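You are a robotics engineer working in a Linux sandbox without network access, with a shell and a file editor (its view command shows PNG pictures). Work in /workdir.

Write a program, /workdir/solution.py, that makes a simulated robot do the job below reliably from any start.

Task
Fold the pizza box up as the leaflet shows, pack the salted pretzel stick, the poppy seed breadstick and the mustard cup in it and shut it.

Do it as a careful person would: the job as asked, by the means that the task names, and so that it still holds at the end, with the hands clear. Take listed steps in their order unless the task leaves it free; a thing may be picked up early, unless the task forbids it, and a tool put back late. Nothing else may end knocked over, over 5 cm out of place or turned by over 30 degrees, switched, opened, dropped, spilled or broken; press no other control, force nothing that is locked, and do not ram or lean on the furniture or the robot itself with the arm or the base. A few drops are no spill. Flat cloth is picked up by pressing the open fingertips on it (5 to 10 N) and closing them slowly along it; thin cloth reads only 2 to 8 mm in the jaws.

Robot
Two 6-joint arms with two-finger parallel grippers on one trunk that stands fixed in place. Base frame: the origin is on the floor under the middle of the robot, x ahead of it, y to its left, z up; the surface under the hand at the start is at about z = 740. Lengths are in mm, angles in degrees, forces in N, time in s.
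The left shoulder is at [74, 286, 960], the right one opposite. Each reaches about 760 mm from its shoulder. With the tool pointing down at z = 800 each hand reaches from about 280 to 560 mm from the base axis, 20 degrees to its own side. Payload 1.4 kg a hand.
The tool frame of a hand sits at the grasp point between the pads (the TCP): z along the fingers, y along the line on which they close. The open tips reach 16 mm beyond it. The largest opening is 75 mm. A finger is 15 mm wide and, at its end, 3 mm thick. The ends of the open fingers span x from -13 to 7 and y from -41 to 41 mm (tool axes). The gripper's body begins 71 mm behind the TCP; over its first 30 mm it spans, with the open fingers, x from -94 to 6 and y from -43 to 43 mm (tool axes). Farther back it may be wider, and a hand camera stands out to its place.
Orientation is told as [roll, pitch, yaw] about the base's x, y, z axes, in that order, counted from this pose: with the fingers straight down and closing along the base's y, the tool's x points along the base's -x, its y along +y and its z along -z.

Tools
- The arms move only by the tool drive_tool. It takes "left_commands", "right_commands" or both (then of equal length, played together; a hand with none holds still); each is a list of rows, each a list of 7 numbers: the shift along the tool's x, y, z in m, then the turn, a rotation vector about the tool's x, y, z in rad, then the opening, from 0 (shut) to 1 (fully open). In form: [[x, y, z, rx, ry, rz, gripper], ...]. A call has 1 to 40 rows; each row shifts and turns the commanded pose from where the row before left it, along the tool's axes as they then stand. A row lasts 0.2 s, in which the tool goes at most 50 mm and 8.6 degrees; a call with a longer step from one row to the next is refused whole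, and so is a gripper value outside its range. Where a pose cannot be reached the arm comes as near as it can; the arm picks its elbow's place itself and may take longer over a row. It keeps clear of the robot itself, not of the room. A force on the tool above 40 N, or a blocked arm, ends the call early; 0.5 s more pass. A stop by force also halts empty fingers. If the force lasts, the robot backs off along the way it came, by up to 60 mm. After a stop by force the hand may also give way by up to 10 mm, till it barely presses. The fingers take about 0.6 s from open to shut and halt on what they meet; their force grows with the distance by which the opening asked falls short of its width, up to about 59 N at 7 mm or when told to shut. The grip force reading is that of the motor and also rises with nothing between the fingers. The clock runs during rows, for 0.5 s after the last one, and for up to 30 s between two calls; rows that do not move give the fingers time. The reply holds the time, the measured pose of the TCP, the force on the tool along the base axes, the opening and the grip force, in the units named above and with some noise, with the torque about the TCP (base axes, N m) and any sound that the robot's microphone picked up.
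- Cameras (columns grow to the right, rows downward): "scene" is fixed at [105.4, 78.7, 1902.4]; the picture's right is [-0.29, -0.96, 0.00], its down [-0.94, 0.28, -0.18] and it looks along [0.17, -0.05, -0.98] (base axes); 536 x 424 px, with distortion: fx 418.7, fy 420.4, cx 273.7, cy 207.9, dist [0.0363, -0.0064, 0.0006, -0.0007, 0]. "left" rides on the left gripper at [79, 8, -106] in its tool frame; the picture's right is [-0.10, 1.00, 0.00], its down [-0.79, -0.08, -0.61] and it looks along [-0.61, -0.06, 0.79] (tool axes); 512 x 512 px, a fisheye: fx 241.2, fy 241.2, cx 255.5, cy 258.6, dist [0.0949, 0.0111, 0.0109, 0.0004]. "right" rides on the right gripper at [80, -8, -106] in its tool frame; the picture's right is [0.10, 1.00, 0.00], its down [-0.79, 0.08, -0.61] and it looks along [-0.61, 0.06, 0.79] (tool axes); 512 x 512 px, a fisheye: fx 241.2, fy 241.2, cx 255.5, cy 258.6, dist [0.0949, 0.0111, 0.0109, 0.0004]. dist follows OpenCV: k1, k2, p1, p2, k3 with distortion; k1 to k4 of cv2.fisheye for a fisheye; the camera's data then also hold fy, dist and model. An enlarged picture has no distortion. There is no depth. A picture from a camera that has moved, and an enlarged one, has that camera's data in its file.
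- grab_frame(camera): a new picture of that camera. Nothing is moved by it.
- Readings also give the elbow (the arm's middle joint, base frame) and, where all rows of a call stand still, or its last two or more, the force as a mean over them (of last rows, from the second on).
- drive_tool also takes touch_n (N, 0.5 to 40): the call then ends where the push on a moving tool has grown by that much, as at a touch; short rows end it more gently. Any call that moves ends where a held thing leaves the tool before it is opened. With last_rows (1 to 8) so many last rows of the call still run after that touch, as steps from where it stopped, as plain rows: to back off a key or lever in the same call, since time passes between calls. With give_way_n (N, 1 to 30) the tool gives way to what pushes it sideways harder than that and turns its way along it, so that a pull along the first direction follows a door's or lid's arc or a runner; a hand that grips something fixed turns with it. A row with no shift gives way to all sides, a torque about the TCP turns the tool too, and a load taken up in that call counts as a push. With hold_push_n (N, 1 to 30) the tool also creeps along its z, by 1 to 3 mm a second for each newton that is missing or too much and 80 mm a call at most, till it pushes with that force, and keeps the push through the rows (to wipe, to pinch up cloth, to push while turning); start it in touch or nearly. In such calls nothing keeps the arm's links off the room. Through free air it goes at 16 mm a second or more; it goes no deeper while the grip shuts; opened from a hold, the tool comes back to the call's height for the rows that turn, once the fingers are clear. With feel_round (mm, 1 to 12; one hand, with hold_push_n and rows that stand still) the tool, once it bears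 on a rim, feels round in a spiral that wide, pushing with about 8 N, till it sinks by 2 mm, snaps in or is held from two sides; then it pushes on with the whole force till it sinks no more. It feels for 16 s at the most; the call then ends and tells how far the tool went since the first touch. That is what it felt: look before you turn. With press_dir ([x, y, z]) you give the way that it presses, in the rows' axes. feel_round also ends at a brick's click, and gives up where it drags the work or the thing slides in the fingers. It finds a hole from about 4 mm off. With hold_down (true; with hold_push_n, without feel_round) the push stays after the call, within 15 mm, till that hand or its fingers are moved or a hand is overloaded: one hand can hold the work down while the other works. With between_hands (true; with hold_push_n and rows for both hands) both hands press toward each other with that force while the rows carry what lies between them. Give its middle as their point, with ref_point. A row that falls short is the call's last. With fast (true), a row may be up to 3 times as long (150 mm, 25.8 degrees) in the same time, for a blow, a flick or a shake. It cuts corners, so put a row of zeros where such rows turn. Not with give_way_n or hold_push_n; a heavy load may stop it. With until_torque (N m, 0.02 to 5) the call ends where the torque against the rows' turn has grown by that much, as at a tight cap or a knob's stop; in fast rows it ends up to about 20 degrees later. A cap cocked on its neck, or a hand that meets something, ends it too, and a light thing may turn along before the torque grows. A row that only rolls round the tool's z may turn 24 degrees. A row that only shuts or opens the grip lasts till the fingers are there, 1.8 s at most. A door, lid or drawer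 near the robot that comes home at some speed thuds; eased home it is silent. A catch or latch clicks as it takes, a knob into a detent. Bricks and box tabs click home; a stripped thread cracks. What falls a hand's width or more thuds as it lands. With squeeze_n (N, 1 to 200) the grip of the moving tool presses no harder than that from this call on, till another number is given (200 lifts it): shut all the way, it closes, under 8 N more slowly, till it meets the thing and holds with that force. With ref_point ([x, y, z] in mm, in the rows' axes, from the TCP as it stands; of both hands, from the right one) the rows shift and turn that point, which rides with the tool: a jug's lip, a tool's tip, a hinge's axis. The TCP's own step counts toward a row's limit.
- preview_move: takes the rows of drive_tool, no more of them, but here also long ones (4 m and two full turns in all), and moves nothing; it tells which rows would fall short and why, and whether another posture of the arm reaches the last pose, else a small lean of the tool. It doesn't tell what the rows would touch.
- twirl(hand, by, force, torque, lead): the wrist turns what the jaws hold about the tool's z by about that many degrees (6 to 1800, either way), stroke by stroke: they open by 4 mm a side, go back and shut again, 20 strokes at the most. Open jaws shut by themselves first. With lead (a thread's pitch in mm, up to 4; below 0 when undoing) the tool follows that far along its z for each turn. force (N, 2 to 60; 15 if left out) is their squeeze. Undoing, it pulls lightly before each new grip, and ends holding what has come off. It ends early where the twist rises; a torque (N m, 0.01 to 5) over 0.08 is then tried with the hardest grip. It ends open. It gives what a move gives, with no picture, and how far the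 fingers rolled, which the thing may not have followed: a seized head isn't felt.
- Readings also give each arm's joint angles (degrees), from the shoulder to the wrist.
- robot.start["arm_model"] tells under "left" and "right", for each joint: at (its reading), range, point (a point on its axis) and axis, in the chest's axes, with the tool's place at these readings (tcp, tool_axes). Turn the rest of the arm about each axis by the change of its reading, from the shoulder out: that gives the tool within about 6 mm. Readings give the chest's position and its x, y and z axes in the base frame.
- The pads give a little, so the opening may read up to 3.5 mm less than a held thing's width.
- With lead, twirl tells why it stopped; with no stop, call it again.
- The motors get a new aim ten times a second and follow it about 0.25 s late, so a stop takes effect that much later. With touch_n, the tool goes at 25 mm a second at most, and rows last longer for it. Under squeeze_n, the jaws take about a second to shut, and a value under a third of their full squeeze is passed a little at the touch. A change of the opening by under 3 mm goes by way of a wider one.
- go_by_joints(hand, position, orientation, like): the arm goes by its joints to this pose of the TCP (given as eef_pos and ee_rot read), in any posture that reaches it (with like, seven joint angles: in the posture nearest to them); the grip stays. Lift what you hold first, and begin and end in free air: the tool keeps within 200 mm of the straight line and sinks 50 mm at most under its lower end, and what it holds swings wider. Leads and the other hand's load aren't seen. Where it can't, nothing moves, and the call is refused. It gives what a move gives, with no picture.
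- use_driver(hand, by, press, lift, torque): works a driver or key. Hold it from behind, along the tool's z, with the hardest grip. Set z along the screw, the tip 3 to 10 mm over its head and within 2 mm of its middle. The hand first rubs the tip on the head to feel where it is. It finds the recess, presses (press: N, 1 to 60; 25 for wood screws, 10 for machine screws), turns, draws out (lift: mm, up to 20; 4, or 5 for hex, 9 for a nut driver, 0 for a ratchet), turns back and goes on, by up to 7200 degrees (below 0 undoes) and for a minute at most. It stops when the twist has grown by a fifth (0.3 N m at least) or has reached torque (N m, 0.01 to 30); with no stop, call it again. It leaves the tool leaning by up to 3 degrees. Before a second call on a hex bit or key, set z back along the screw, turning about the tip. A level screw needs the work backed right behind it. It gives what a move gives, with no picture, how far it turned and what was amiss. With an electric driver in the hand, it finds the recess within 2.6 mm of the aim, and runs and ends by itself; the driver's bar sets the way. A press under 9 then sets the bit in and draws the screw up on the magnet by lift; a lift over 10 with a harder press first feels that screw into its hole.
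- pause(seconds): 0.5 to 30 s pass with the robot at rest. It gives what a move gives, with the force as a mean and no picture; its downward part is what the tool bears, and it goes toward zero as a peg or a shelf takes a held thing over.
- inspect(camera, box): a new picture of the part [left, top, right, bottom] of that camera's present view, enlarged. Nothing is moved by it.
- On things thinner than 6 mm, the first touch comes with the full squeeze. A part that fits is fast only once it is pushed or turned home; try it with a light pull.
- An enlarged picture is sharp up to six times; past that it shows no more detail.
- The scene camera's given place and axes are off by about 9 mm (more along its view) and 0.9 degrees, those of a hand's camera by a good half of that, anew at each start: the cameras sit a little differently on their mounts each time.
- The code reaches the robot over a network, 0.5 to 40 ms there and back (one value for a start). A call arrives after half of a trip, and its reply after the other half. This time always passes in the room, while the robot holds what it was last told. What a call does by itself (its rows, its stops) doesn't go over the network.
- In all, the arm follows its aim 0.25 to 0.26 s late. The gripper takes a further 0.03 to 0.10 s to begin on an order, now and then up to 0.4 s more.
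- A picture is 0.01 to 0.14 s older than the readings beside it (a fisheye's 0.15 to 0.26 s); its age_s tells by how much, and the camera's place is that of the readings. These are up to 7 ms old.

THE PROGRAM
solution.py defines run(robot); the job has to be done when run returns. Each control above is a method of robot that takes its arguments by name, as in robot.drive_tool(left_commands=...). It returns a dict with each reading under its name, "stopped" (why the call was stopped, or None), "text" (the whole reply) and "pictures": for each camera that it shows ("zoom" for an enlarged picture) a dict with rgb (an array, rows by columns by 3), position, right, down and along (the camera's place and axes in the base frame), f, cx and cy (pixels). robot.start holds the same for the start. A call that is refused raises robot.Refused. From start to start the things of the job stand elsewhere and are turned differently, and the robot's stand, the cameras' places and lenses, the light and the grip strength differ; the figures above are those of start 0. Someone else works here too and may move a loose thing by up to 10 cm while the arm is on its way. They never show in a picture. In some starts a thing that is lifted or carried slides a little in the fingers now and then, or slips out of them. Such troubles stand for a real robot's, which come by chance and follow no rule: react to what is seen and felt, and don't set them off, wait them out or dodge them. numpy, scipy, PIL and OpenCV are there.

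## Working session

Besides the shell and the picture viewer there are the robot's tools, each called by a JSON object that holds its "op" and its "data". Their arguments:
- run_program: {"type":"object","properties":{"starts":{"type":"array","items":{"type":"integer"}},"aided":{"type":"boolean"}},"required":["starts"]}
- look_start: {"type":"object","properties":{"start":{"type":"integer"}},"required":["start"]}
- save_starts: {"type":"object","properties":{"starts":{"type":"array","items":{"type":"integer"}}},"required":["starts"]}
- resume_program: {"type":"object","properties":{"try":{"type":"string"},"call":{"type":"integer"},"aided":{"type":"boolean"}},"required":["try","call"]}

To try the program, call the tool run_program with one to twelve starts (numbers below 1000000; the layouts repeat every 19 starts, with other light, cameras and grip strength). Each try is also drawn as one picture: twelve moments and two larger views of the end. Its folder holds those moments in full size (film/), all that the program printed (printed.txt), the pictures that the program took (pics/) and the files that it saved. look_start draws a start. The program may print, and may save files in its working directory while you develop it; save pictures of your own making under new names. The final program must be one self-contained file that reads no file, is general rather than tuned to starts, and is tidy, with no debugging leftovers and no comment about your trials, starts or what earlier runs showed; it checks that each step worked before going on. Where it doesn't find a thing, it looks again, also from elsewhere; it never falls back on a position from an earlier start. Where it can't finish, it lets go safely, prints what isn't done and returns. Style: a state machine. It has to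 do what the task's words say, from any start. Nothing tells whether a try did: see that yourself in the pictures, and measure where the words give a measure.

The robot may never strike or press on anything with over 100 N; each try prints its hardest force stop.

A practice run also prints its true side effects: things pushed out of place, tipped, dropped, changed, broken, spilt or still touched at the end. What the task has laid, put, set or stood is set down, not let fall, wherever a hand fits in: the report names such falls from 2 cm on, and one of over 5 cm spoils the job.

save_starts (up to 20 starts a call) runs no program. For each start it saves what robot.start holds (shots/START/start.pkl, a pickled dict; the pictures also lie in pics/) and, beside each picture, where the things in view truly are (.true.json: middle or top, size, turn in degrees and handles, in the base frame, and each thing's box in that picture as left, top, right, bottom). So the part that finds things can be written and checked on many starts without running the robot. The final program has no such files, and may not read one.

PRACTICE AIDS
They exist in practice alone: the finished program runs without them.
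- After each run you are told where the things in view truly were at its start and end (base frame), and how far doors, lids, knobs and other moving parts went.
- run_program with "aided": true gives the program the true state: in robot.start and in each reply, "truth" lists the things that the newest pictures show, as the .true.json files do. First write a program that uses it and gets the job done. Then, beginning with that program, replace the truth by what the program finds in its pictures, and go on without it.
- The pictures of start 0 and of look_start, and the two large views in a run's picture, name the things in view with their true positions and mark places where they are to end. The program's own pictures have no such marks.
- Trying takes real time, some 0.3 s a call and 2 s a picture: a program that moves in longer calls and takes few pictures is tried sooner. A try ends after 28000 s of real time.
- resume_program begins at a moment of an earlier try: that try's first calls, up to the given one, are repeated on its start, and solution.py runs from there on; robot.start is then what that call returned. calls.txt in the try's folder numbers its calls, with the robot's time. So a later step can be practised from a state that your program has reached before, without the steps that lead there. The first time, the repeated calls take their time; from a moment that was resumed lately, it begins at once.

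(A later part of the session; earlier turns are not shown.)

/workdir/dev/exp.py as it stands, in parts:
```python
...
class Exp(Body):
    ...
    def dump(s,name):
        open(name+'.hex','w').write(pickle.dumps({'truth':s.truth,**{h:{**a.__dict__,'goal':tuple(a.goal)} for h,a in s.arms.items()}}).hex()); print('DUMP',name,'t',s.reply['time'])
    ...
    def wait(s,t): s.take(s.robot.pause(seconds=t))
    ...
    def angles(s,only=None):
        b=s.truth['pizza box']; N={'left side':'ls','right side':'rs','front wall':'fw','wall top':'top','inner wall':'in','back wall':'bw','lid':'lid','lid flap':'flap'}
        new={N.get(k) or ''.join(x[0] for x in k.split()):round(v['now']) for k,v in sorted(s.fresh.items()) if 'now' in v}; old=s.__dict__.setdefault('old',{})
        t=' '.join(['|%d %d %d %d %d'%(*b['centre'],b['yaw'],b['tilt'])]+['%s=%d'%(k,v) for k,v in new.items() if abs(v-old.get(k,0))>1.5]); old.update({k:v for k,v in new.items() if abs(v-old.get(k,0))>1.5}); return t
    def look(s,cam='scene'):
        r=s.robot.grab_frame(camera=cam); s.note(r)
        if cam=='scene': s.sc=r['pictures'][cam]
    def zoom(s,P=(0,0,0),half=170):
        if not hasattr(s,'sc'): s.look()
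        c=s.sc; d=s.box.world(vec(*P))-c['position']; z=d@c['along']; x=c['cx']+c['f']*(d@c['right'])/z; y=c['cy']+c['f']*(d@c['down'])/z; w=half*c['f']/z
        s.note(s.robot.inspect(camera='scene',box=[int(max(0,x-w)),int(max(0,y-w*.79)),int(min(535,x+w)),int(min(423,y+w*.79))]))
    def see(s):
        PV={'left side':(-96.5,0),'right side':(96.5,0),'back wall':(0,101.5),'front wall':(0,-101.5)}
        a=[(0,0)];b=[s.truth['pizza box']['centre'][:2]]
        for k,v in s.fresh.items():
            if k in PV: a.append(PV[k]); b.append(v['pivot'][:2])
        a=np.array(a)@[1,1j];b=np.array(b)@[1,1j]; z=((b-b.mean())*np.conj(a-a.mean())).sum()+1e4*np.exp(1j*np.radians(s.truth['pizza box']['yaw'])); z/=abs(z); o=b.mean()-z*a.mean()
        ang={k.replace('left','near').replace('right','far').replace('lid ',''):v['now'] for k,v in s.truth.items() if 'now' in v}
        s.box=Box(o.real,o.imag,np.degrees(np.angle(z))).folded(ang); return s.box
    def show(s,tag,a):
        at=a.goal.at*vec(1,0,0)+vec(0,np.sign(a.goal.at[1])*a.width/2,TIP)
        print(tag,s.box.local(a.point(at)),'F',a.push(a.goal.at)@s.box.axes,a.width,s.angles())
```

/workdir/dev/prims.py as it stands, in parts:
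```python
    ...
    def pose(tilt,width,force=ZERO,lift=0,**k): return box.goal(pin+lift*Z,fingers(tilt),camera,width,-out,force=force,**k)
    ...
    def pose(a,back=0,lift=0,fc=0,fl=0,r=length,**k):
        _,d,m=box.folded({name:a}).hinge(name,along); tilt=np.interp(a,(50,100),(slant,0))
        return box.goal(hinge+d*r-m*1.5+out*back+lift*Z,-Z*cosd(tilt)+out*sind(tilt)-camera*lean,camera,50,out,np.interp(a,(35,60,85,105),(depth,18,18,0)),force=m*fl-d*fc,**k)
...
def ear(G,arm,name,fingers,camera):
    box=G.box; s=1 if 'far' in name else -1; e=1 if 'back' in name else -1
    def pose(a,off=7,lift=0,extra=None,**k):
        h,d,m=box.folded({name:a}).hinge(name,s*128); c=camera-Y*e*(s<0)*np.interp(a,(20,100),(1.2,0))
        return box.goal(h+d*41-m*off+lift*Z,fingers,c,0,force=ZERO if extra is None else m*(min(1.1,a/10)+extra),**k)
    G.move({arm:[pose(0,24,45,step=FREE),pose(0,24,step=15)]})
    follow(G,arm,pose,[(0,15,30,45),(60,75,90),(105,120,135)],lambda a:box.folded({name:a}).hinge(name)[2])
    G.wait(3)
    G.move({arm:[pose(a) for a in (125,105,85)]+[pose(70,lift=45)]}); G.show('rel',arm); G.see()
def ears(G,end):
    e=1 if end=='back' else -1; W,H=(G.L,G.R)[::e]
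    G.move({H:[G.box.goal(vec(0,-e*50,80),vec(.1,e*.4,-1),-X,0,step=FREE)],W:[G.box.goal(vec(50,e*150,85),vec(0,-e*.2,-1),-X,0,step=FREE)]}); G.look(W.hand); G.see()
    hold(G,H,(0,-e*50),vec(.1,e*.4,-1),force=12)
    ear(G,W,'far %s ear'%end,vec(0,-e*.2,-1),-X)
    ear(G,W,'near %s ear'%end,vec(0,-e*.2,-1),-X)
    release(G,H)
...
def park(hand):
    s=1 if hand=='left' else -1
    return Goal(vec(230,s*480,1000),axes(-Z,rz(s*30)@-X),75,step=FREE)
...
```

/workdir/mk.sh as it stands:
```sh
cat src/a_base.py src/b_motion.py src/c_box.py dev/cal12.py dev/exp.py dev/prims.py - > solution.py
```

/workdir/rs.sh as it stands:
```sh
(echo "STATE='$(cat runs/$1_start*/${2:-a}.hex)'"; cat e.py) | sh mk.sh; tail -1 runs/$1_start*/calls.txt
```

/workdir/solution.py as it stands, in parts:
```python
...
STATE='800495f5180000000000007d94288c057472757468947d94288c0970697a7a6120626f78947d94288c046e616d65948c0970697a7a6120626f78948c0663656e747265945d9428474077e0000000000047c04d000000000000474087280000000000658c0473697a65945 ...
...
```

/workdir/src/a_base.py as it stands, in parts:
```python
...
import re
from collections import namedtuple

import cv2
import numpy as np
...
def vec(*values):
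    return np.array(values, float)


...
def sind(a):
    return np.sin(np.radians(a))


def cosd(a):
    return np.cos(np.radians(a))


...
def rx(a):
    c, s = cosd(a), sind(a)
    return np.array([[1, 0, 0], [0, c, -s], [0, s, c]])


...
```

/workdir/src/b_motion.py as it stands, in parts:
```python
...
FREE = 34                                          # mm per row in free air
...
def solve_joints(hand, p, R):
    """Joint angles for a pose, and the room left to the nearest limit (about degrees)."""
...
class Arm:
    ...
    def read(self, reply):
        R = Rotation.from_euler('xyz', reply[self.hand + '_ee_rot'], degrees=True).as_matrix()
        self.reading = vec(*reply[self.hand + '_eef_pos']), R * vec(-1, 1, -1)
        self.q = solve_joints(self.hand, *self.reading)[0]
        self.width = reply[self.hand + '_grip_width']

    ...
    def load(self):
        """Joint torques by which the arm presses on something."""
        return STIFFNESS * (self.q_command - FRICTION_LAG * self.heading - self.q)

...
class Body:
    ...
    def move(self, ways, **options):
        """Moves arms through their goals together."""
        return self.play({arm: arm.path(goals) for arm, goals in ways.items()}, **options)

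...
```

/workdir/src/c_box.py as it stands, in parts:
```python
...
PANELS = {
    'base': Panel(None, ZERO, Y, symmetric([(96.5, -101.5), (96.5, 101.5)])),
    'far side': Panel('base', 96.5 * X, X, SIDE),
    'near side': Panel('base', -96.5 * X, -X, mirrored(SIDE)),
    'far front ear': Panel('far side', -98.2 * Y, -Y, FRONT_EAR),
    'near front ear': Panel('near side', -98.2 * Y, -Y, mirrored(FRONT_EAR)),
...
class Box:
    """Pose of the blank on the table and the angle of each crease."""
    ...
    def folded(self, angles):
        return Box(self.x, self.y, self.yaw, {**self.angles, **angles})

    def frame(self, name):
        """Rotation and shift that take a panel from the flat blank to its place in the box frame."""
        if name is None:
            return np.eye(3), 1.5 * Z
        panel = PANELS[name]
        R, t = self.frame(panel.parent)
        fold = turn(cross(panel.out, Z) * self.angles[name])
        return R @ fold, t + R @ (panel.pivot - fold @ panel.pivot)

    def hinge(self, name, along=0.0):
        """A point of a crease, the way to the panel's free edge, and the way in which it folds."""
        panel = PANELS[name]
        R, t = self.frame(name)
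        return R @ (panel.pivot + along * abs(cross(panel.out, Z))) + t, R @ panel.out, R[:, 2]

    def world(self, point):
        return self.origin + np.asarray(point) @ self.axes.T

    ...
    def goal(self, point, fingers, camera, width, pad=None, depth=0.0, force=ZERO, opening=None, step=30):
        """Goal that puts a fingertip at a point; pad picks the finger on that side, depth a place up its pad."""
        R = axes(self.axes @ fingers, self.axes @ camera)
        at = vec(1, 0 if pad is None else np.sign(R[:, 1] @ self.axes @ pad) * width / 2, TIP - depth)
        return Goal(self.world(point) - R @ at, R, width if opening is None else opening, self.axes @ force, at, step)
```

```bash
cd /workdir && cat dev/vis1.py dev/arm1.py dev/offline_cal.py
```

```text
def mirror(poly): return [(-u,v) for u,v in poly][::-1]
def both(half): return half+mirror(half)
SIDE=[(96.5,-99.5),(148,-99.5),(148,99.5),(96.5,99.5)]
FEAR=[(99.5,-159),(135,-159),(146,-138),(146,-98.2),(99.5,-98.2)]
BEAR=[(100.5,98.2),(146,98.2),(146,137),(136,157),(100.5,157)]
WING=[(92.2,158.5),(101,161),(110,166.5),(119,176),(126.5,187),(136,206),(136,323),(92.2,340)]
PANELS={'base':(None,(0,0),(1,0),both([(96.5,-101.5),(96.5,101.5)])),
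 'side+':('base',(96.5,0),(0,-1),SIDE),'side-':('base',(-96.5,0),(0,1),mirror(SIDE)),
 'fear+':('side+',(0,-98.2),(-1,0),FEAR),'fear-':('side-',(0,-98.2),(-1,0),mirror(FEAR)),
 'bear+':('side+',(0,98.2),(1,0),BEAR),'bear-':('side-',(0,98.2),(1,0),mirror(BEAR)),
 'front':('base',(0,-101.5),(-1,0),both([(98,-152.7),(98,-101.5)])),
 'top':('front',(0,-152.7),(-1,0),both([(94.5,-159.6),(94.5,-152.7)])),
 'inner':('top',(0,-159.6),(-1,0),both([(36,-210),(39,-213),(68,-213),(71,-210),(91,-210),(94,-159.6)])),
 'back':('base',(0,101.5),(1,0),both([(97,101.5),(97,152.5)])),
 'lid':('back',(0,152.5),(1,0),both([(92.2,152.5),(92.2,345.5)])),
 'wing+':('lid',(92.2,0),(0,-1),WING),'wing-':('lid',(-92.2,0),(0,1),mirror(WING)),
 'flap':('lid',(0,345.5),(1,0),both([(88,345.5),(75.5,390)]))}
def panel_frames(ang):
    F={None:(np.eye(3),A(0,0,1.5))}
    for n,(par,piv,ax,_) in PANELS.items():
        Rp,tp=F[par]; R=rot(A(*ax,0),ang.get(n,0)); c=A(*piv,0)
        F[n]=(Rp@R,tp+Rp@(c-R@c))
    return F
def outline(step=5):
    out={}
    for n,(_,_,_,poly) in PANELS.items():
        P=[];N=[];E=[]
        for k,(a,b) in enumerate(zip(poly,poly[1:]+poly[:1])):
            a=A(*a,0);b=A(*b,0);L=np.linalg.norm(b-a)
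            if L<6: continue
            d=(b-a)/L; m=max(1,int((L-4)/step))
            for t in 2+(np.arange(m)+.5)*(L-4)/m: P.append(a+d*t);N.append(np.cross(d,Z));E.append(k)
        out[n]=(np.array(P),np.array(N),np.array(E))
    return out
OUT=outline()
class View:
    def __init__(s,pic):
        s.rgb=pic['rgb']; s.R=np.column_stack([pic['right'],pic['down'],pic['along']]); s.t=np.array(pic['position'],float)
        s.f=A(pic['f'],pic.get('fy',pic['f'])); s.c=A(pic['cx'],pic['cy']); s.k=pic.get('dist'); s.model=pic.get('model')
        s.im=cv2.GaussianBlur(s.rgb.astype('f4'),(0,0),0.7); l=np.log(s.im+4); s.a=l[...,0]-l[...,1]; s.b=l[...,1]-l[...,2]
        s.card=((s.a>0.04)&(s.b>0.22)&(s.b<1.0)&(s.im[...,0]>45)).astype('f4'); s.table=((s.a<-0.12)&(s.im[...,1]>20)&(s.b>-0.2)).astype('f4')
    def px(s,C):
        r=np.hypot(C[...,0],C[...,1])+1e-9
        if s.model=='fisheye':
            t=np.arctan2(r,C[...,2]); q=t*t; k=s.k
            xy=C[...,:2]*(t*(1+q*(k[0]+q*(k[1]+q*(k[2]+q*k[3]))))/r)[...,None]
        else:
            xy=C[...,:2]/np.maximum(C[...,2:],0.5*r[...,None])
            if s.k is not None:
                k=s.k; x,y=xy[...,0],xy[...,1]; q=x*x+y*y; m=1+q*(k[0]+q*(k[1]+q*k[4]))
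                xy=np.stack([x*m+2*k[2]*x*y+k[3]*(q+2*x*x),y*m+k[2]*(q+2*y*y)+2*k[3]*x*y],-1)
        return xy*s.f+s.c
def sample(im,xy): return cv2.remap(im,xy[...,0].astype('f4'),xy[...,1].astype('f4'),cv2.INTER_LINEAR,borderValue=0)
def edges(v,R,t,L):
    """flat blank; camera pose (R,t) in box frame"""
    P=np.vstack([o[0] for o in OUT.values()])+[0,0,1.5];N=np.vstack([o[1] for o in OUT.values()])
    ID=np.concatenate([i*100+o[2] for i,o in enumerate(OUT.values())])
    keep=np.array([all(cv2.pointPolygonTest(np.float32(p[3]),tuple((a+n*d)[:2]),False)<0 for p in PANELS.values() for d in (1,6)) for a,n in zip(P,N)]) if not hasattr(edges,'k') else edges.k
    edges.k=keep; P,N,ID=P[keep],N[keep],ID[keep]
    P=P+np.outer(np.where(((t-P)*N).sum(1)>0,-1.5,1.5),Z)
    pr=lambda P:v.px((P-t)@R)
    x=pr(P); d=pr(P+np.cross(Z,N))-x; n=np.column_stack([d[:,1],-d[:,0]]); n/=np.linalg.norm(n,axis=1)[:,None]
    n*=np.sign(((pr(P+N)-x)*n).sum(1))[:,None]
    ts=np.arange(-L-6,L+6.1,0.5); xy=x[:,None]+n[:,None]*ts[:,None]
    c=sample(v.card,xy);tb=sample(v.table,xy);red=sample(v.im[...,0],xy)
    m=len(ts); I=np.arange(12,m-12)
    sc=np.mean([c[:,I-k] for k in range(4,11)],0)*np.mean([tb[:,I+k] for k in range(5,12)],0)
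    g=np.where(sc>0.7,red[:,I-1]-red[:,I+1],0); j=(g*np.exp(-.5*(ts[I]/L)**2)).argmax(1); i=np.arange(len(P)); ok=g[i,j]>6
    J=I[j][:,None]+np.arange(-4,5); gg=np.maximum(0,red[i[:,None],J-1]-red[i[:,None],J+1]); gg=np.maximum(0,gg-0.3*gg.max(1)[:,None])
    off=(gg*ts[J]).sum(1)/(gg.sum(1)+1e-9)
    return P[ok],(x+n*off[:,None])[ok],n[ok],ID[ok],N[ok]
def fitcam(v,R,t,Ls=(30,20,10,5,3,3)):
    from scipy.optimize import least_squares
    for L in Ls:
        P,x,n,ID,N=edges(v,R,t,L)
        if len(P)<20: return None
        f=lambda q:np.r_[((v.px((P-t-q[3:])@(Rot.from_rotvec(q[:3]/100).as_matrix()@R))-x)*n).sum(1),q*0.01*L]
        o=least_squares(f,np.zeros(6),loss='cauchy',f_scale=L/5); q=o.x
        R=Rot.from_rotvec(q[:3]/100).as_matrix()@R;t=t+q[3:]
    return R,t,P,x,n,o.fun[:-6],ID,N,np.sqrt(np.diag(np.linalg.inv(o.jac.T@o.jac)))
def rx(a): c,s=cosd(a),sind(a); return np.array([[1,0,0],[0,c,-s],[0,s,c]])
def ry(a): c,s=cosd(a),sind(a); return np.array([[c,0,s],[0,1,0],[-s,0,c]])
def rz(a): c,s=cosd(a),sind(a); return np.array([[c,-s,0],[s,c,0],[0,0,1]])
def rv(w): return cv2.Rodrigues(np.radians(np.asarray(w,float)))[0]
def chain(h,q):
    p=A(60,300 if h=='left' else -300,960); R=rz(q[0]); J=[(p,Z)]
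    p=p+R[:,0]*20; J.append((p,R[:,1])); R=R@ry(q[1]); p=p+R[:,2]*264; J.append((p,R[:,1]))
    R=R@ry(q[2]); p=p+R@A(-60,0,245); J.append((p,R[:,1]))
    R=R@ry(q[3]); p=p+R[:,2]*73.9; J.append((p,-R[:,0]))
    R=R@rx(-q[4]); J.append((p,-R[:,2])); R=R@rz(-q[5])
    return p+R@A(44,0,166.7),R,J
def grav(h,q):
    p,R,J=chain(h,q); M=[((J[1][0]+J[2][0])/2,1.4,1),((J[2][0]+J[3][0])/2,1.0,2),((J[3][0]+J[4][0])/2+J[4][1]*40,.45,3),(J[4][0]+R[:,2]*50,1.0,4)]
    return A(*[sum(m*((c[0]-o[0])*a[1]-(c[1]-o[1])*a[0]) for c,m,l in M if l>=i)*9.81/1000 for i,(o,a) in enumerate(J)])
def truepose(h,x,p,R):
    q=ik(h,p,R)[0]; p,R,_=chain(h,q+x[:6]+np.r_[0,x[6:10],0]*grav(h,q))
    Rb=rv(x[13:16]); b=A(60,300 if h=='left' else -300,960)
    return Rb@(p-b)+b+x[10:13],Rb@R
def cmdpose(h,x,p,R):
    pc,Rc=p,R
    for _ in range(3):
        pt,Rt=truepose(h,x,pc,Rc); pc=pc+p-pt; Rc=R@Rt.T@Rc
    return pc,Rc
for f in('lib1','vis1','arm1'): exec(open(f'dev/{f}.py').read())
from scipy.optimize import least_squares
def apex(z):
    v=View(z); r=v.im[...,0]; bg=np.median(r[20:120]); m=((r<bg*0.7)|(v.b<0.2)).astype('u1')[:330]
    n,lab,st,_=cv2.connectedComponentsWithStats(m); out=[]
    for i in range(1,n):
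        if st[i,4]>3000 and st[i,1]+st[i,3]==330:
            y,x=np.nonzero(lab==i); k=np.argsort(y,kind='stable'); w=np.clip(y[k[30]]+1-y,0,1); out.append(A((x*w).sum()/w.sum(),y[k[:30]].mean()))
    return v,sorted(out,key=lambda a:a[0])
sets=[]
for st in (12,18):
    out,B,O=pickle.load(open(f'dev/fit{st}.pkl','rb')); D=pickle.load(open(f'runs/006_start{st}/cal.pkl','rb'))
    for h in('left','right'):
        S=[o for o in out if o[0]==h and o[11].max()<4 and np.median(abs(o[8]))<0.3]
        PR=[(A(*o[1][h+'_eef_pos']),rpy(*o[1][h+'_ee_rot'])) for o in S]; V=[View(o[2]) for o in S]
        mt=np.mean([R.T@(v.t-p) for (p,R),v in zip(PR,V)],0); mR=Rot.from_matrix([R.T@v.R for (p,R),v in zip(PR,V)]).mean().as_matrix()
        tp=[t for t in D['tips'] if t[0]==h][1]; zv,ap=apex(tp[3]); print(ap)
        sets.append((st,h,S,PR,V,mt,mR,zv,ap,tp[1][h+'_grip_width'],B,O))
SD=np.r_[[2]*6,.3,.3,1,1,[8]*3,[1]*3,[5]*3,[.5]*3]
def res(s,x,tip):
    st,h,S,PR,V,mt,mR,zv,ap,wd,B,O=s; e=[]; Rm=rv(x[19:22])@mR; tm=mt+x[16:19]
    for o,(p,R) in zip(S,PR):
        p,R=truepose(h,x,p,R); Rt=o[3]@Rm.T; pt=o[4]-Rt@tm
        e.append(np.r_[(pt-p)/.7,Rot.from_matrix(Rt@R.T).as_rotvec(degrees=True)/.15])
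    t=[(zv.px((A(tip[0],sg*(wd/2+tip[1]),tip[2])-tm)@Rm)-a)/.5 for sg,a in zip((-1,1),ap)]
    return np.r_[np.ravel(e),np.ravel(t),x/SD]
CAL={}
for s in sets:
    o=least_squares(lambda y:res(s,y[:22],y[22:]),np.r_[np.zeros(22),5,1,15],max_nfev=6); print(s[0],s[1],'tip',o.x[22:])
    o=least_squares(lambda y:res(s,y,A(4.5,2.3,15.3)),np.zeros(22),max_nfev=6); print(o.x.round(2).tolist(),o.fun[-26:-22],o.fun[:-26].reshape(-1,6).std(0)); CAL[s[0],s[1]]=(o.x,s[5],s[6])
pickle.dump(CAL,open('dev/CAL.pkl','wb'))
```

View /workdir/runs/068_start12/film.png

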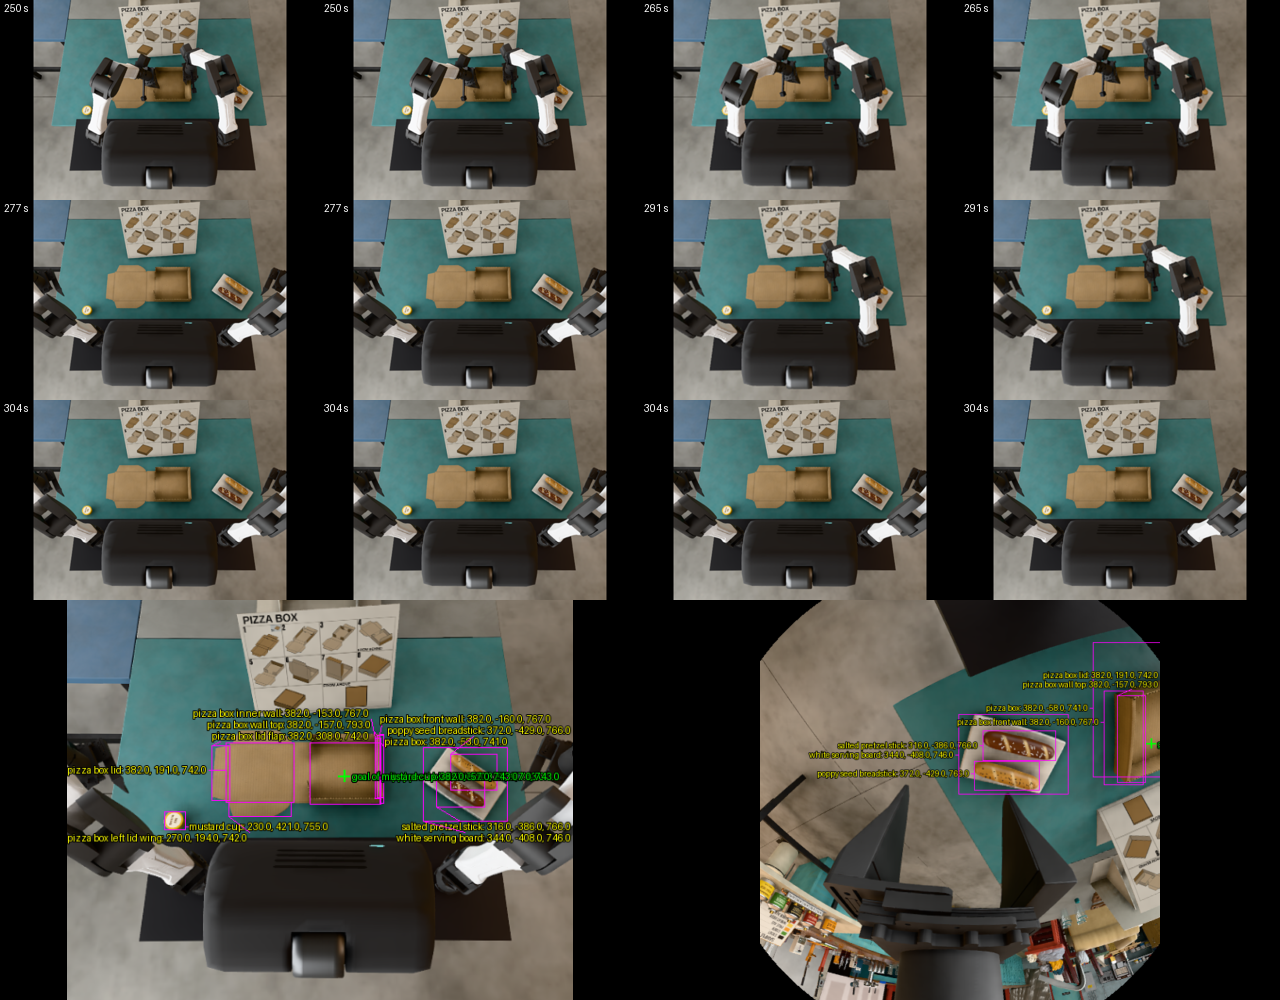

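```bash
cd /workdir && python3 -c "
import json,glob
for s in range(19):
    t=json.load(open(glob.glob(f'shots/{s}/pics/*scene.true.json')[0]))
    t=t if isinstance(t,list) else t.get('things',t)
    if s==12: print([ (x['name']) for x in t]); print([x for x in t if x['name'] in ('pizza box lid','pizza box lid flap','pizza box back wall') or 'wing' in x['name']])
    print(s,' | '.join('%s %s %s'%(x['name'][:6],[round(c) for c in (x.get('centre') or x.get('top'))[:2]],round(x.get('yaw',0))) for x in t if not x['name'].startswith('pizza box ') and (x.get('centre') or x.get('top'))))
"; ls *.png
```

```text
0 pizza  [384, -91] -15 | salted [489, -443] -85 | poppy  [420, -447] -90 | mustar [282, 421] -100 | white  [454, -445] -177
1 pizza  [328, -178] 3 | salted [377, -477] 18 | poppy  [396, -544] 13 | mustar [423, 388] -149
2 pizza  [516, -2] 11 | salted [402, -337] 35 | poppy  [440, -396] 30 | mustar [508, 462] -117 | white  [421, -367] -57
3 pizza  [342, -55] 10 | salted [351, -489] -177 | poppy  [349, -419] 178 | mustar [303, 441] -153 | white  [350, -454] 91
4 pizza  [390, -101] 3 | salted [427, -523] -149 | poppy  [393, -461] -154 | mustar [472, 352] 97 | white  [410, -492] 119
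5 pizza  [478, -25] -26 | salted [498, -445] -164 | poppy  [481, -377] -169 | mustar [523, 475] 107 | white  [489, -411] 104
6 pizza  [475, -68] 11 | salted [445, -466] -161 | poppy  [425, -399] -166 | mustar [480, 383] 0
7 pizza  [317, -1] -177 | salted [325, -539] -107 | poppy  [259, -516] -112 | mustar [292, 266] 135 | white  [292, -527] 161
8 pizza  [391, -22] 10 | salted [448, -367] -16 | poppy  [426, -433] -21 | mustar [556, 392] -9 | white  [437, -400] -108
9 pizza  [359, -74] 17 | salted [397, -431] 116 | poppy  [460, -403] 111 | mustar [321, 397] 51
10 pizza  [449, -63] -14 | salted [525, -443] 113 | poppy  [590, -417] 108 | mustar [461, 394] -53
11 pizza  [409, 7] 16 | salted [393, -417] 133 | poppy  [446, -371] 128 | mustar [575, 519] 124 | white  [420, -394] 41
['pizza box', 'salted pretzel stick', 'pizza box inside', 'poppy seed breadstick', 'mustard cup', 'pizza box left front ear', 'pizza box inner wall', 'pizza box wall top', 'pizza box front wall', 'white serving board', 'pizza box lid flap', 'pizza box left side', 'pizza box left lid wing', 'pizza box right front ear', 'pizza box lid', 'pizza box left back ear']
[{'name': 'pizza box lid flap', 'centre': [381.0, 304.0, 741.0], 'handles': [[380.0, 318.0, 741.0]], 'moves': 'turns', 'axis': [1.0, 0.1, 0.0], 'pivot': [383.0, 283.0, 741.0], 'now': 0.0, 'shut_open': [90.0, 0.0], 'box': [157, 154, 173, 212]}, {'name': 'pizza box left lid wing', 'centre': [281.0, 179.0, 741.0], 'handles': [[265.0, 189.0, 741.0]], 'moves': 'turns', 'axis': [-0.1, 1.0, 0.0], 'pivot': [301.0, 178.0, 741.0], 'now': 0.0, 'shut_open': [90.0, 0.0], 'box': [176, 207, 241, 228]}, {'name': 'pizza box lid', 'centre': [393.0, 187.0, 741.0], 'moves': 'turns', 'axis': [1.0, 0.1, 0.0], 'pivot': [402.0, 91.0, 741.0], 'now': 0.0, 'shut_open': [90.0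, 0.0], 'box': [171, 146, 244, 214]}]
12 pizza  [417, -61] 6 | salted [316, -386] 55 | poppy  [372, -429] 50 | mustar [230, 421] 170 | white  [344, -408] -37
13 pizza  [492, -154] -2 | salted [476, -443] 28 | poppy  [507, -505] 23 | mustar [592, 375] 114 | white  [491, -474] -64
14 pizza  [302, -114] -3 | salted [287, -486] 143 | poppy  [332, -431] 138 | mustar [399, 386] -14
15 pizza  [506, 108] 180 | salted [477, -492] 171 | poppy  [491, -424] 166 | mustar [382, 333] -12
16 pizza  [516, -12] 22 | salted [536, -335] -44 | poppy  [485, -383] -49 | mustar [573, 496] 165 | white  [510, -359] -136
17 pizza  [421, 33] 168 | salted [307, -532] 152 | poppy  [342, -471] 147 | mustar [348, 276] 34
18 pizza  [414, -17] 6 | salted [548, -458] 154 | poppy  [581, -396] 149 | mustar [546, 460] -28
m.png
```

```bash
cd /workdir && python3 -c "
import pickle
d=pickle.loads(bytes.fromhex(open('runs/068_start12/a.hex').read()))
print({k:v['now'] for k,v in d['truth'].items() if 'now' in v})
"
cat > t.py <<'E'
exec(open('dev/off.py').read())
def room(box,name,cam,gam,top=130):
    r=[]
    for a in (0,45,90,top):
        bx=box.folded({name:a}); h,e,m=bx.hinge(name,310); d=bx.hinge('lid')[1]
        g=bx.goal(h+e*25,-d*cosd(gam)-e*sind(gam),e*cam,3)
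        q,rm=solve_joints('left',g.p,g.R); r.append(min(rm,q[2]-22))
    return min(r)
for x in (350,385,420):
  for y in (-120,-60,0,60):
    s=''
    for yaw in (-25,-12,0,12,25,37):
        out=[]
        for name in ('far wing','near wing'):
            out.append(max((round(room(Box(x,y,yaw).folded({'back wall':b}),name,cam,gam)),b,cam,gam) for b in (35,50,65,80) for cam in (1,-1) for gam in (0,15)))
        s+=' | %d: '%yaw+' '.join('%d/b%d%s%d'%(o[0],o[1],'+-'[o[2]<0],o[3]) for o in out)
    print(x,y,s)
E
python3 t.py
```

```text
{'right side': 89.2, 'left side': 89.2, 'right front ear': 89.5, 'left back ear': 80.2, 'back wall': 0.1, 'front wall': 89.4, 'wall top': 90.1, 'right back ear': 86.3, 'inner wall': 89.1, 'left front ear': 89.6, 'lid': -0.1, 'left lid wing': 0.1, 'right lid wing': 0.1, 'lid flap': 0.0}
350 -120  | -25: -33/b35+0 10/b50+0 | -12: -8/b50-0 16/b35+0 | 0: 11/b50-0 4/b65-15 | 12: 28/b50-0 20/b80-0 | 25: 39/b65-0 26/b65-15 | 37: 30/b65-0 36/b65-0
350 -60  | -25: -25/b35+0 11/b50+0 | -12: -10/b65-0 20/b35+0 | 0: 10/b65-0 6/b35+0 | 12: 27/b65-0 17/b80-0 | 25: 34/b65-0 23/b80-0 | 37: 27/b65-0 27/b65-15
350 0  | -25: -24/b80-0 13/b65+0 | -12: -10/b65-0 18/b50+0 | 0: 3/b65-0 16/b35+0 | 12: 17/b65-0 10/b80-0 | 25: 30/b65-0 25/b80-0 | 37: 23/b65-0 25/b80-0
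350 60  | -25: -18/b80-0 9/b65+0 | -12: -11/b80-0 15/b65+0 | 0: 1/b80-0 17/b50+0 | 12: 11/b80-0 10/b80-15 | 25: 21/b65-0 21/b80-0 | 37: 22/b80-0 25/b80-0
385 -120  | -25: -35/b35+0 11/b50+0 | -12: -19/b50-0 15/b35+0 | 0: 8/b50-0 -4/b65-15 | 12: 26/b50-0 16/b80-0 | 25: 32/b65-0 25/b65-15 | 37: 37/b65-0 36/b65-0
385 -60  | -25: -36/b35+0 6/b50+0 | -12: -18/b50-0 17/b35+0 | 0: -1/b65-0 14/b35+0 | 12: 18/b65-0 10/b80-0 | 25: 35/b65-0 22/b80-0 | 37: 33/b65-0 26/b65-15
385 0  | -25: -32/b50+0 10/b65+0 | -12: -18/b65-0 16/b50+0 | 0: -2/b65-0 23/b35+0 | 12: 16/b65-0 6/b80-15 | 25: 32/b65-0 24/b80-0 | 37: 29/b65-0 24/b80-0
385 60  | -25: -28/b80-0 8/b80+0 | -12: -17/b80-0 13/b65+0 | 0: -8/b65-0 19/b50+0 | 12: 4/b80-0 12/b35+0 | 25: 20/b65-0 19/b80-0 | 37: 27/b65-0 25/b80-0
420 -120  | -25: -46/b50+0 5/b50+0 | -12: -29/b35+15 14/b35+0 | 0: -3/b50-0 -4/b35+15 | 12: 24/b50-0 15/b65-15 | 25: 30/b50-15 26/b65-0 | 37: 39/b65-0 37/b65-0
420 -60  | -25: -39/b50+0 5/b65+0 | -12: -29/b35+15 13/b35+0 | 0: -4/b50-0 14/b35+0 | 12: 13/b50-0 7/b65-15 | 25: 27/b65-0 20/b80-0 | 37: 40/b65-0 26/b65-15
420 0  | -25: -39/b50+0 5/b65+0 | -12: -26/b35+0 13/b50+0 | 0: -10/b65-0 22/b35+0 | 12: 10/b65-0 5/b35+0 | 25: 29/b65-0 20/b80-0 | 37: 35/b65-0 23/b80-0
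420 60  | -25: -38/b65+0 9/b80+0 | -12: -27/b80-0 12/b65+0 | 0: -11/b65-0 19/b50+0 | 12: 4/b65-0 17/b35+0 | 25: 20/b65-0 11/b80-0 | 37: 33/b65-0 25/b80-0
```

```bash
cd /workdir && python3 - <<'E'
s=open('src/c_box.py').read()
s=s.replace('''    def frame(self, name):''','''    def tipped(self, angle, lift=0.0):
        """The same box, tipped up about its front crease."""
        box = self.folded({})
        pivot = PANELS['front wall'].pivot + 1.5 * Z
        box.origin = self.world(pivot - rx(angle) @ pivot + lift * Z)
        box.axes = self.axes @ rx(angle)
        return box

    def frame(self, name):''')
open('src/c_box.py','w').write(s)
E
cat >> dev/prims.py <<'E'
def on_front(box,w=0,up=0,f=0,**k): return box.goal(vec(0,-98,22+up),-Z,-X,w,force=-Z*f,**k)
def on_lid(box,w=0,up=0,f=0,**k):
    h,d,m=box.hinge('lid',-30); return box.goal(h+d*(168+up),-d,-X,w,force=m*f,**k)
def back_wall(G,H,W):
    b=G.box; to=Box(b.x,b.y,27)
    G.move({H:[on_front(b,50,80,step=FREE),on_front(b,50,step=15)]+[on_front(b,w) for w in (30,15,0,0)]},squeeze_n=200); G.show('grip',H)
    G.move({H:[on_front(b.tipped(25,3))]+[on_front(to.tipped(40,3))]}); G.show('tip',H)
    t=to.tipped(40)
    G.move({W:[on_lid(t,75,95,step=FREE),on_lid(t,75,step=20)]+[on_lid(t,w) for w in (45,20,8,0,0)]},squeeze_n=200); G.show('grip',W); G.look()
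    G.move({H:[on_front(to.tipped(a)) for a in (34,28,22,16,10,5,0)]+[on_front(to,f=6)],W:[on_lid(to.tipped(a).folded({'back wall':c}),f=1) for a,c in zip((34,28,22,16,10,5,0),np.linspace(10,65,7))]}); G.show('up',W)
    G.move({W:[on_lid(to.folded({'back wall':c}),f=1) for c in (72,79,86,91)]}); G.show('up',W)
    G.wait(6); t=to.folded({'back wall':55})
    G.move({W:[on_lid(to.folded({'back wall':c})) for c in (85,78,70,62,55)]+[on_lid(t,75),on_lid(t,75),on_lid(t,75,95)]}); G.show('let',W); G.look(); G.see()
def wing(G,W,name,top=135):
    b=G.box; c=b.angles['back wall']
    def g(a,c,w=0,up=0,f=0,**k):
        bx=b.folded({'back wall':c,name:a}); h,e,m=bx.hinge(name,308); d=bx.hinge('lid')[1]
        return bx.goal(h+e*25+d*up,-d,-e,w,**k)
    G.move({W:[g(0,c,60,100,step=FREE),g(0,c,60,step=20)]+[g(0,c,w) for w in (35,15,5,0,0)]},squeeze_n=200); G.show('grip',W)
    for st in ((15,30,45),(60,75,90),(105,120),(top,)):
        G.move({W:[g(a,min(70,c+a/3)) for a in st]}); G.show('w%d'%st[-1],W)
    G.zoom((0,180,150),200); G.wait(6)
    G.move({W:[g(a,cc) for a,cc in ((120,68),(105,63),(90,58),(80,c))]+[g(80,c,25),g(80,c,25),g(80,c,25,100)]}); G.show('let',W); G.see()
E
cat > e.py <<'E'
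def run(robot):
    G=Exp(robot,STATE); R=G.R; L=G.L
    back_wall(G,R,L); G.dump('a')
    wing(G,L,'far wing'); wing(G,L,'near wing'); G.look(); G.dump('b')
E
sh rs.sh 068
```

```text
240 304.2 s grab_frame
```

{"op": "resume_program", "data": {"try": "068_start12", "call": 240, "aided": true}}

```text
start 12: the program crashed; ended at 318 s after 16 calls; force stops 0; side effects: snack box front is still touched; snack box inner is still touched; snack box lid is still touched; picture: runs/069_start12/film.png
truly, at the start (base frame, mm): pizza box middle [417.0, -61.0, 741.0], turned 6.0 degrees; salted pretzel stick middle [316.0, -386.0, 766.0], turned 55.0 degrees; pizza box inside top [417.0, -59.0, 743.0], turned 6.0 degrees; poppy seed breadstick middle [372.0, -429.0, 766.0], turned 50.0 degrees; mustard cup middle [230.0, 421.0, 755.0], turned 170.0 degrees; pizza box left front ear middle [309.0, -200.0, 741.0], turned to -0.0 degrees (shut 90.0, open 0.0); pizza box inner wall middle [436.0, -245.0, 741.0], turned to 0.0 degrees (shut 90.0, open 0.0); pizza box wall top middle [433.0, -217.0, 741.0], turned to -0.0 degrees (shut 90.0, open 0.0); pizza box front wall middle [430.0, -188.0, 741.0], turned to -0.0 degrees (shut 90.0, open 0.0); white serving board middle [344.0, -408.0, 746.0], turned -37.0 degrees; pizza box lid flap middle [381.0, 304.0, 741.0], turned to 0.0 degrees (shut 90.0, open 0.0); pizza box left side middle [296.0, -73.0, 741.0], turned to 0.0 degrees (shut 90.0, open 0.0); pizza box left lid wing middle [281.0, 179.0, 741.0], turned to 0.0 degrees (shut 90.0, open 0.0); pizza box right front ear middle [551.0, -176.0, 741.0], turned to -0.0 degrees (shut 90.0, open 0.0); pizza box lid middle [393.0, 187.0, 741.0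], turned to 0.0 degrees (shut 90.0, open 0.0); pizza box left back ear middle [283.0, 53.0, 741.0], turned to 0.0 degrees (shut 90.0, open 0.0)
truly, at the end (base frame, mm): pizza box middle [398.0, -81.0, 806.0], turned 27.0 degrees; salted pretzel stick middle [316.0, -386.0, 766.0], turned 55.0 degrees; pizza box inside top [398.0, -81.0, 809.0], turned 27.0 degrees; poppy seed breadstick middle [372.0, -429.0, 766.0], turned 50.0 degrees; mustard cup middle [230.0, 421.0, 755.0], turned 170.0 degrees; pizza box inner wall middle [440.0, -162.0, 768.0], turned to 90.5 degrees (shut 90.0, open 0.0); pizza box front wall middle [442.0, -166.0, 763.0], turned to 89.5 degrees (shut 90.0, open 0.0); pizza box wall top middle [448.0, -178.0, 785.0], turned to 90.1 degrees (shut 90.0, open 0.0); pizza box lid flap middle [264.0, 169.0, 1039.0], turned to 0.0 degrees (shut 90.0, open 0.0); pizza box left front ear middle [381.0, -195.0, 765.0], turned to 89.6 degrees (shut 90.0, open 0.0); pizza box lid middle [307.0, 90.0, 964.0], turned to 0.7 degrees (shut 90.0, open 0.0); pizza box left lid wing middle [206.0, 40.0, 964.0], turned to 0.1 degrees (shut 90.0, open 0.0); pizza box left side middle [319.0, -140.0, 825.0], turned to 89.2 degrees (shut 90.0, open 0.0); pizza box right side middle [491.0, -51.0, 828.0], turned to 89.2 degrees (shut 90.0, open 0.0); pizza box right lid wing middle [405.0, 143.0, 967.0], turned to 0.1 degrees (shut 90.0, open 0.0); pizza box right back ear middle [429.0, 5.0, 890.0], turned to 86.2 degrees (shut 90.0, open 0.0)
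truly, parts that move: pizza box left front ear turns from 90 (shut) to 0 (open) degrees: -0 at the start, -0 to 89.6 on the way, 89.6 at the end; pizza box inner wall turns from 90 (shut) to 0 (open) degrees: 0 at the start, 0 to 102.6 on the way, 90.5 at the end; pizza box wall top turns from 90 (shut) to 0 (open) degrees: -0 at the start, -0 to 90.3 on the way, 90.1 at the end; pizza box front wall turns from 90 (shut) to 0 (open) degrees: -0 at the start, -0 to 89.6 on the way, 89.5 at the end; pizza box lid flap turns from 90 (shut) to 0 (open) degrees: 0 at the start, 0 to 0 on the way, 0 at the end; pizza box left side turns from 90 (shut) to 0 (open) degrees: 0 at the start, 0 to 89.2 on the way, 89.2 at the end; pizza box left lid wing turns from 90 (shut) to 0 (open) degrees: 0 at the start, 0 to 0.1 on the way, 0.1 at the end; pizza box right front ear turns from 90 (shut) to 0 (open) degrees: -0 at the start, -0 to -0 on the way, -0 at the end
grip [ -4.9 -96.9  18. ] F [ 0.5 -0.5  2.3] 8.7 |382 -57 742 0 0 fw=90 in=90 lbe=80 ls=89 rbe=86 rs=89 top=90
tip [  52.2 -104.3   18.1] F [-0.   0.7  0.7] 8.7 |398 -81 807 27 39 bw=-3
grip [-126.8  183.9  267.9] F [-1.2  2.5  1.9] 2.3 |398 -81 806 27 38
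UNREACH l [210. 216. 818.] [ 36.  29. 150.  15. -70. -25.] -11
UNREACH l [216. 203. 853.] [ 25.  -5. 150.  13. -63.   5.] -17
UNREACH l [226. 185. 884.] [ 10. -27. 150.  20. -51.  28.] -13
UNREACH l [237. 162. 912.] [ -5. -31. 150.  27. -37.  42.] -4
Traceback (most recent call last):
  File "solution.py", line 595, in run
    back_wall(G,R,L); G.dump('a')
    ~~~~~~~~~^^^^^^^
  File "solution.py", line 578, in back_wall
    G.move({H:[on_front(to.tipped(a)) for a in (34,28,22,16,10,5,0)]+[on_front(to,f=6)],W:[on_lid(to.tipped(a).folded({'back wall':c}),f=1) for a,c in zip((34,28,22,16,10,5,0),np.linspace(10,65,7))]}); G.show('up',W)
    ~~~~~~^^^^^^^^^^^^^^^^^^^^^^^^^^^^^^^^^^^^^^^^^^^^^^^^^^^^^^^^^^^^^^^^^^^^^^^^^^^^^^^^^^^^^^^^^^^^^^^^^^^^^^^^^^^^^^^^^^^^^^^^^^^^^^^^^^^^^^^^^^^^^^^^^^^^^^^^^^^^^^^^^^^^^^^^^^^^^^^^^^^^^^^^^^^^^^
  File "solution.py", line 269, in move
    return self.play({arm: arm.path(goals) for arm, goals in ways.items()}, **options)
           ~~~~~~~~~^^^^^^^^^^^^^^^^^^^^^^^^^^^^^^^^^^^^^^^^^^^^^^^^^^^^^^^^^^^^^^^^^^
  File "solution.py", line 285, in play
    self.take(self.robot.drive_tool(**self.cleared(batch), **options))
                                      ~~~~~~~~~~~~^^^^^^^
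  File "solution.py", line 310, in cleared
    raise Upset(text)
<run_path>.Upset: left hand would fall short: row 14, 15, 16, 17, 18 (row 14: the arm would meet the robot's body; short by 16.0 mm and 2.0 degrees; another posture of the arm reaches the last pose)
```

```bash
cd /workdir && python3 - <<'E'
s=open('src/c_box.py').read()
s=s.replace('''        return Box(self.x, self.y, self.yaw, {**self.angles, **angles})''','''        box = copy(self)
        box.angles = {**self.angles, **angles}
        return box''').replace("box = self.folded({})","box = copy(self)")
open('src/c_box.py','w').write(s)
s=open('src/a_base.py').read()
s=s.replace("from collections import namedtuple\n","from collections import namedtuple\nfrom copy import copy\n")
open('src/a_base.py','w').write(s)
E
sh rs.sh 068
```

```text
240 304.2 s grab_frame
```

{"op": "resume_program", "data": {"try": "068_start12", "call": 240, "aided": true}}

```text
start 12: the program crashed; ended at 352 s after 28 calls; force stops 0; side effects: snack box front is still touched; snack box inner is still touched; snack box right dust is still touched; snack box flap is still touched; picture: runs/070_start12/film.png
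truly, at the start (base frame, mm): pizza box middle [417.0, -61.0, 741.0], turned 6.0 degrees; salted pretzel stick middle [316.0, -386.0, 766.0], turned 55.0 degrees; pizza box inside top [417.0, -59.0, 743.0], turned 6.0 degrees; poppy seed breadstick middle [372.0, -429.0, 766.0], turned 50.0 degrees; mustard cup middle [230.0, 421.0, 755.0], turned 170.0 degrees; pizza box left front ear middle [309.0, -200.0, 741.0], turned to -0.0 degrees (shut 90.0, open 0.0); pizza box inner wall middle [436.0, -245.0, 741.0], turned to 0.0 degrees (shut 90.0, open 0.0); pizza box wall top middle [433.0, -217.0, 741.0], turned to -0.0 degrees (shut 90.0, open 0.0); pizza box front wall middle [430.0, -188.0, 741.0], turned to -0.0 degrees (shut 90.0, open 0.0); white serving board middle [344.0, -408.0, 746.0], turned -37.0 degrees; pizza box lid flap middle [381.0, 304.0, 741.0], turned to 0.0 degrees (shut 90.0, open 0.0); pizza box left side middle [296.0, -73.0, 741.0], turned to 0.0 degrees (shut 90.0, open 0.0); pizza box left lid wing middle [281.0, 179.0, 741.0], turned to 0.0 degrees (shut 90.0, open 0.0); pizza box right front ear middle [551.0, -176.0, 741.0], turned to -0.0 degrees (shut 90.0, open 0.0); pizza box lid middle [393.0, 187.0, 741.0], turned to 0.0 degrees (shut 90.0, open 0.0); pizza box left back ear middle [283.0, 53.0, 741.0], turned to 0.0 degrees (shut 90.0, open 0.0)
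truly, at the end (base frame, mm): pizza box middle [401.0, -66.0, 741.0], turned 19.0 degrees; salted pretzel stick middle [316.0, -386.0, 766.0], turned 55.0 degrees; pizza box inside top [400.0, -64.0, 743.0], turned 19.0 degrees; poppy seed breadstick middle [372.0, -429.0, 766.0], turned 50.0 degrees; mustard cup middle [230.0, 421.0, 755.0], turned 170.0 degrees; pizza box inner wall middle [432.0, -156.0, 767.0], turned to 90.7 degrees (shut 90.0, open 0.0); pizza box front wall middle [434.0, -162.0, 767.0], turned to 90.5 degrees (shut 90.0, open 0.0); pizza box wall top middle [433.0, -158.0, 792.0], turned to 89.9 degrees (shut 90.0, open 0.0); pizza box left front ear middle [369.0, -181.0, 767.0], turned to 90.0 degrees (shut 90.0, open 0.0); pizza box right lid wing middle [447.0, 52.0, 885.0], turned to 120.5 degrees (shut 90.0, open 0.0); pizza box lid flap middle [367.0, 34.0, 1001.0], turned to -7.6 degrees (shut 90.0, open 0.0); pizza box lid middle [364.0, 42.0, 884.0], turned to 31.2 degrees (shut 90.0, open 0.0); pizza box left side middle [309.0, -97.0, 767.0], turned to 89.2 degrees (shut 90.0, open 0.0); pizza box right side middle [493.0, -34.0, 767.0], turned to 89.3 degrees (shut 90.0, open 0.0); pizza box right back ear middle [433.0, 50.0, 767.0], turned to 87.8 degrees (shut 90.0, open 0.0); pizza box left lid wing middle [258.0, 5.0, 887.0], turned to 1.4 degrees (shut 90.0, open 0.0)
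truly, parts that move: pizza box left front ear turns from 90 (shut) to 0 (open) degrees: -0 at the start, -0 to 90 on the way, 90 at the end; pizza box inner wall turns from 90 (shut) to 0 (open) degrees: 0 at the start, 0 to 91.3 on the way, 90.7 at the end; pizza box wall top turns from 90 (shut) to 0 (open) degrees: -0 at the start, -0 to 91.1 on the way, 89.9 at the end; pizza box front wall turns from 90 (shut) to 0 (open) degrees: -0 at the start, -0 to 90.5 on the way, 90.5 at the end; pizza box lid flap turns from 90 (shut) to 0 (open) degrees: 0 at the start, -7.6 to 0.3 on the way, -7.6 at the end; pizza box left side turns from 90 (shut) to 0 (open) degrees: 0 at the start, 0 to 89.2 on the way, 89.2 at the end; pizza box left lid wing turns from 90 (shut) to 0 (open) degrees: 0 at the start, 0 to 1.4 on the way, 1.4 at the end; pizza box right front ear turns from 90 (shut) to 0 (open) degrees: -0 at the start, -0 to -0 on the way, -0 at the end
4  1.8] 8.7 |382 -57 742 0 0 fw=90 in=90 lbe=80 ls=89 rbe=86 rs=89 top=90
tip [  51.3 -104.1   17.8] F [0.1 0.7 0.6] 8.7 |397 -81 806 27 39 bw=-3
grip [-126.4  184.6  267.3] F [-1.1  1.6  1.4] 2.3 |398 -81 806 27 39
up [-122.2  170.3  188.4] F [ 0.8 -1.9  2.9] 2.3 |383 -59 746 27 3 bw=21 lid=46
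up [-83.5  93.2 208.1] F [ 2.2 -3.   5.4] 2.3 |383 -59 748 27 4 bw=27 lbe=82 lid=67
let [-155.4  237.   259.9] F [ 0.3 -0.8 -1.1] 74.7 |383 -59 742 27 1 bw=17 lbe=80 lid=36
DUMP a t 332.7
grip [117.2 241.6 136.7] F [-0.2  2.2  2.3] 2.1 |383 -59 742 27 0
w45 [110.8 187.4 173.7] F [-0.3  0.4  1.9] 2.1 |382 -58 744 27 2 bw=22 lid=45 rlw=43
w90 [ 93.5 134.7 188.7] F [-0.6 -0.5  3. ] 2.1 |382 -58 746 27 2 bw=29 lbe=83 lid=53 rlw=88
w120 [ 84.2 102.2 193. ] F [-0.9 -0.7  1.9] 2.1 |384 -58 745 26 2 bw=42 lid=50 rlw=117
UNREACH l [410.  48. 953.] [-43.  51.  37.  88.   2. -64.] -8
w135 [104.3  58.1 194.9] F [-3.3 -0.3  1.6] 4.4 |401 -66 741 19 0 bw=64 lid=32 flap=-7 rbe=88 rlw=120
UNREACH l [427.  28. 949.] [-43.  63.  22.  88.   4. -48.] -18
UNREACH l [425.  45. 952.] [-40.  61.  22.  88.   3. -36.] -15
UNREACH l [423.  63. 953.] [-37.  57.  25.  88.   1. -25.] -10
Traceback (most recent call last):
  File "solution.py", line 599, in run
    wing(G,L,'far wing'); wing(G,L,'near wing'); G.look(); G.dump('b')
    ~~~~^^^^^^^^^^^^^^^^
  File "solution.py", line 594, in wing
    G.move({W:[g(a,cc) for a,cc in ((120,68),(105,63),(90,58),(80,c))]+[g(80,c,25),g(80,c,25),g(80,c,25,100)]}); G.show('let',W); G.see()
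    ~~~~~~^^^^^^^^^^^^^^^^^^^^^^^^^^^^^^^^^^^^^^^^^^^^^^^^^^^^^^^^^^^^^^^^^^^^^^^^^^^^^^^^^^^^^^^^^^^^^^^^^^^^^
  File "solution.py", line 270, in move
    return self.play({arm: arm.path(goals) for arm, goals in ways.items()}, **options)
           ~~~~~~~~~^^^^^^^^^^^^^^^^^^^^^^^^^^^^^^^^^^^^^^^^^^^^^^^^^^^^^^^^^^^^^^^^^^
  File "solution.py", line 286, in play
    self.take(self.robot.drive_tool(**self.cleared(batch), **options))
                                      ~~~~~~~~~~~~^^^^^^^
  File "solution.py", line 311, in cleared
    raise Upset(text)
<run_path>.Upset: left hand would fall short: row 1, 2, 3, 4, 5, 6, 8, 10, 11, 26 (row 1: the arm would meet the other arm; short by 12.0 mm and 2.0 degrees; another posture of the arm reaches the last pose)
```

```bash
cd /workdir && python3 - <<'E'
s=open('dev/prims.py').read()
s=s.replace("""[(0,15,30,45),(60,75,90),(105,120,135)],lambda a:box.folded({name:a}).hinge(name)[2])
    G.wait(3)
    G.move({arm:[pose(a) for a in (125,105,85)]+""","""[(0,15,30,45),(60,75,90),(105,120,135)]+[(145,155)]*(e>0),lambda a:box.folded({name:a}).hinge(name)[2])
    G.wait(3 if e<0 else 6)
    G.move({arm:[pose(a) for a in (140,125,105,85)[e<0:]]+""")
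open('dev/prims.py','w').write(s)
E
cat > e.py <<'E'
def run(robot):
    G=Exp(robot,STATE); R=G.R; L=G.L
    ears(G,'back'); G.move({L:[park('left')]}); G.dump('c')
    back_wall(G,R,L); G.dump('a')
    wing(G,L,'far wing'); wing(G,L,'near wing'); G.look(); G.dump('b')
E
sh rs.sh 068
```

```text
240 304.2 s grab_frame
```

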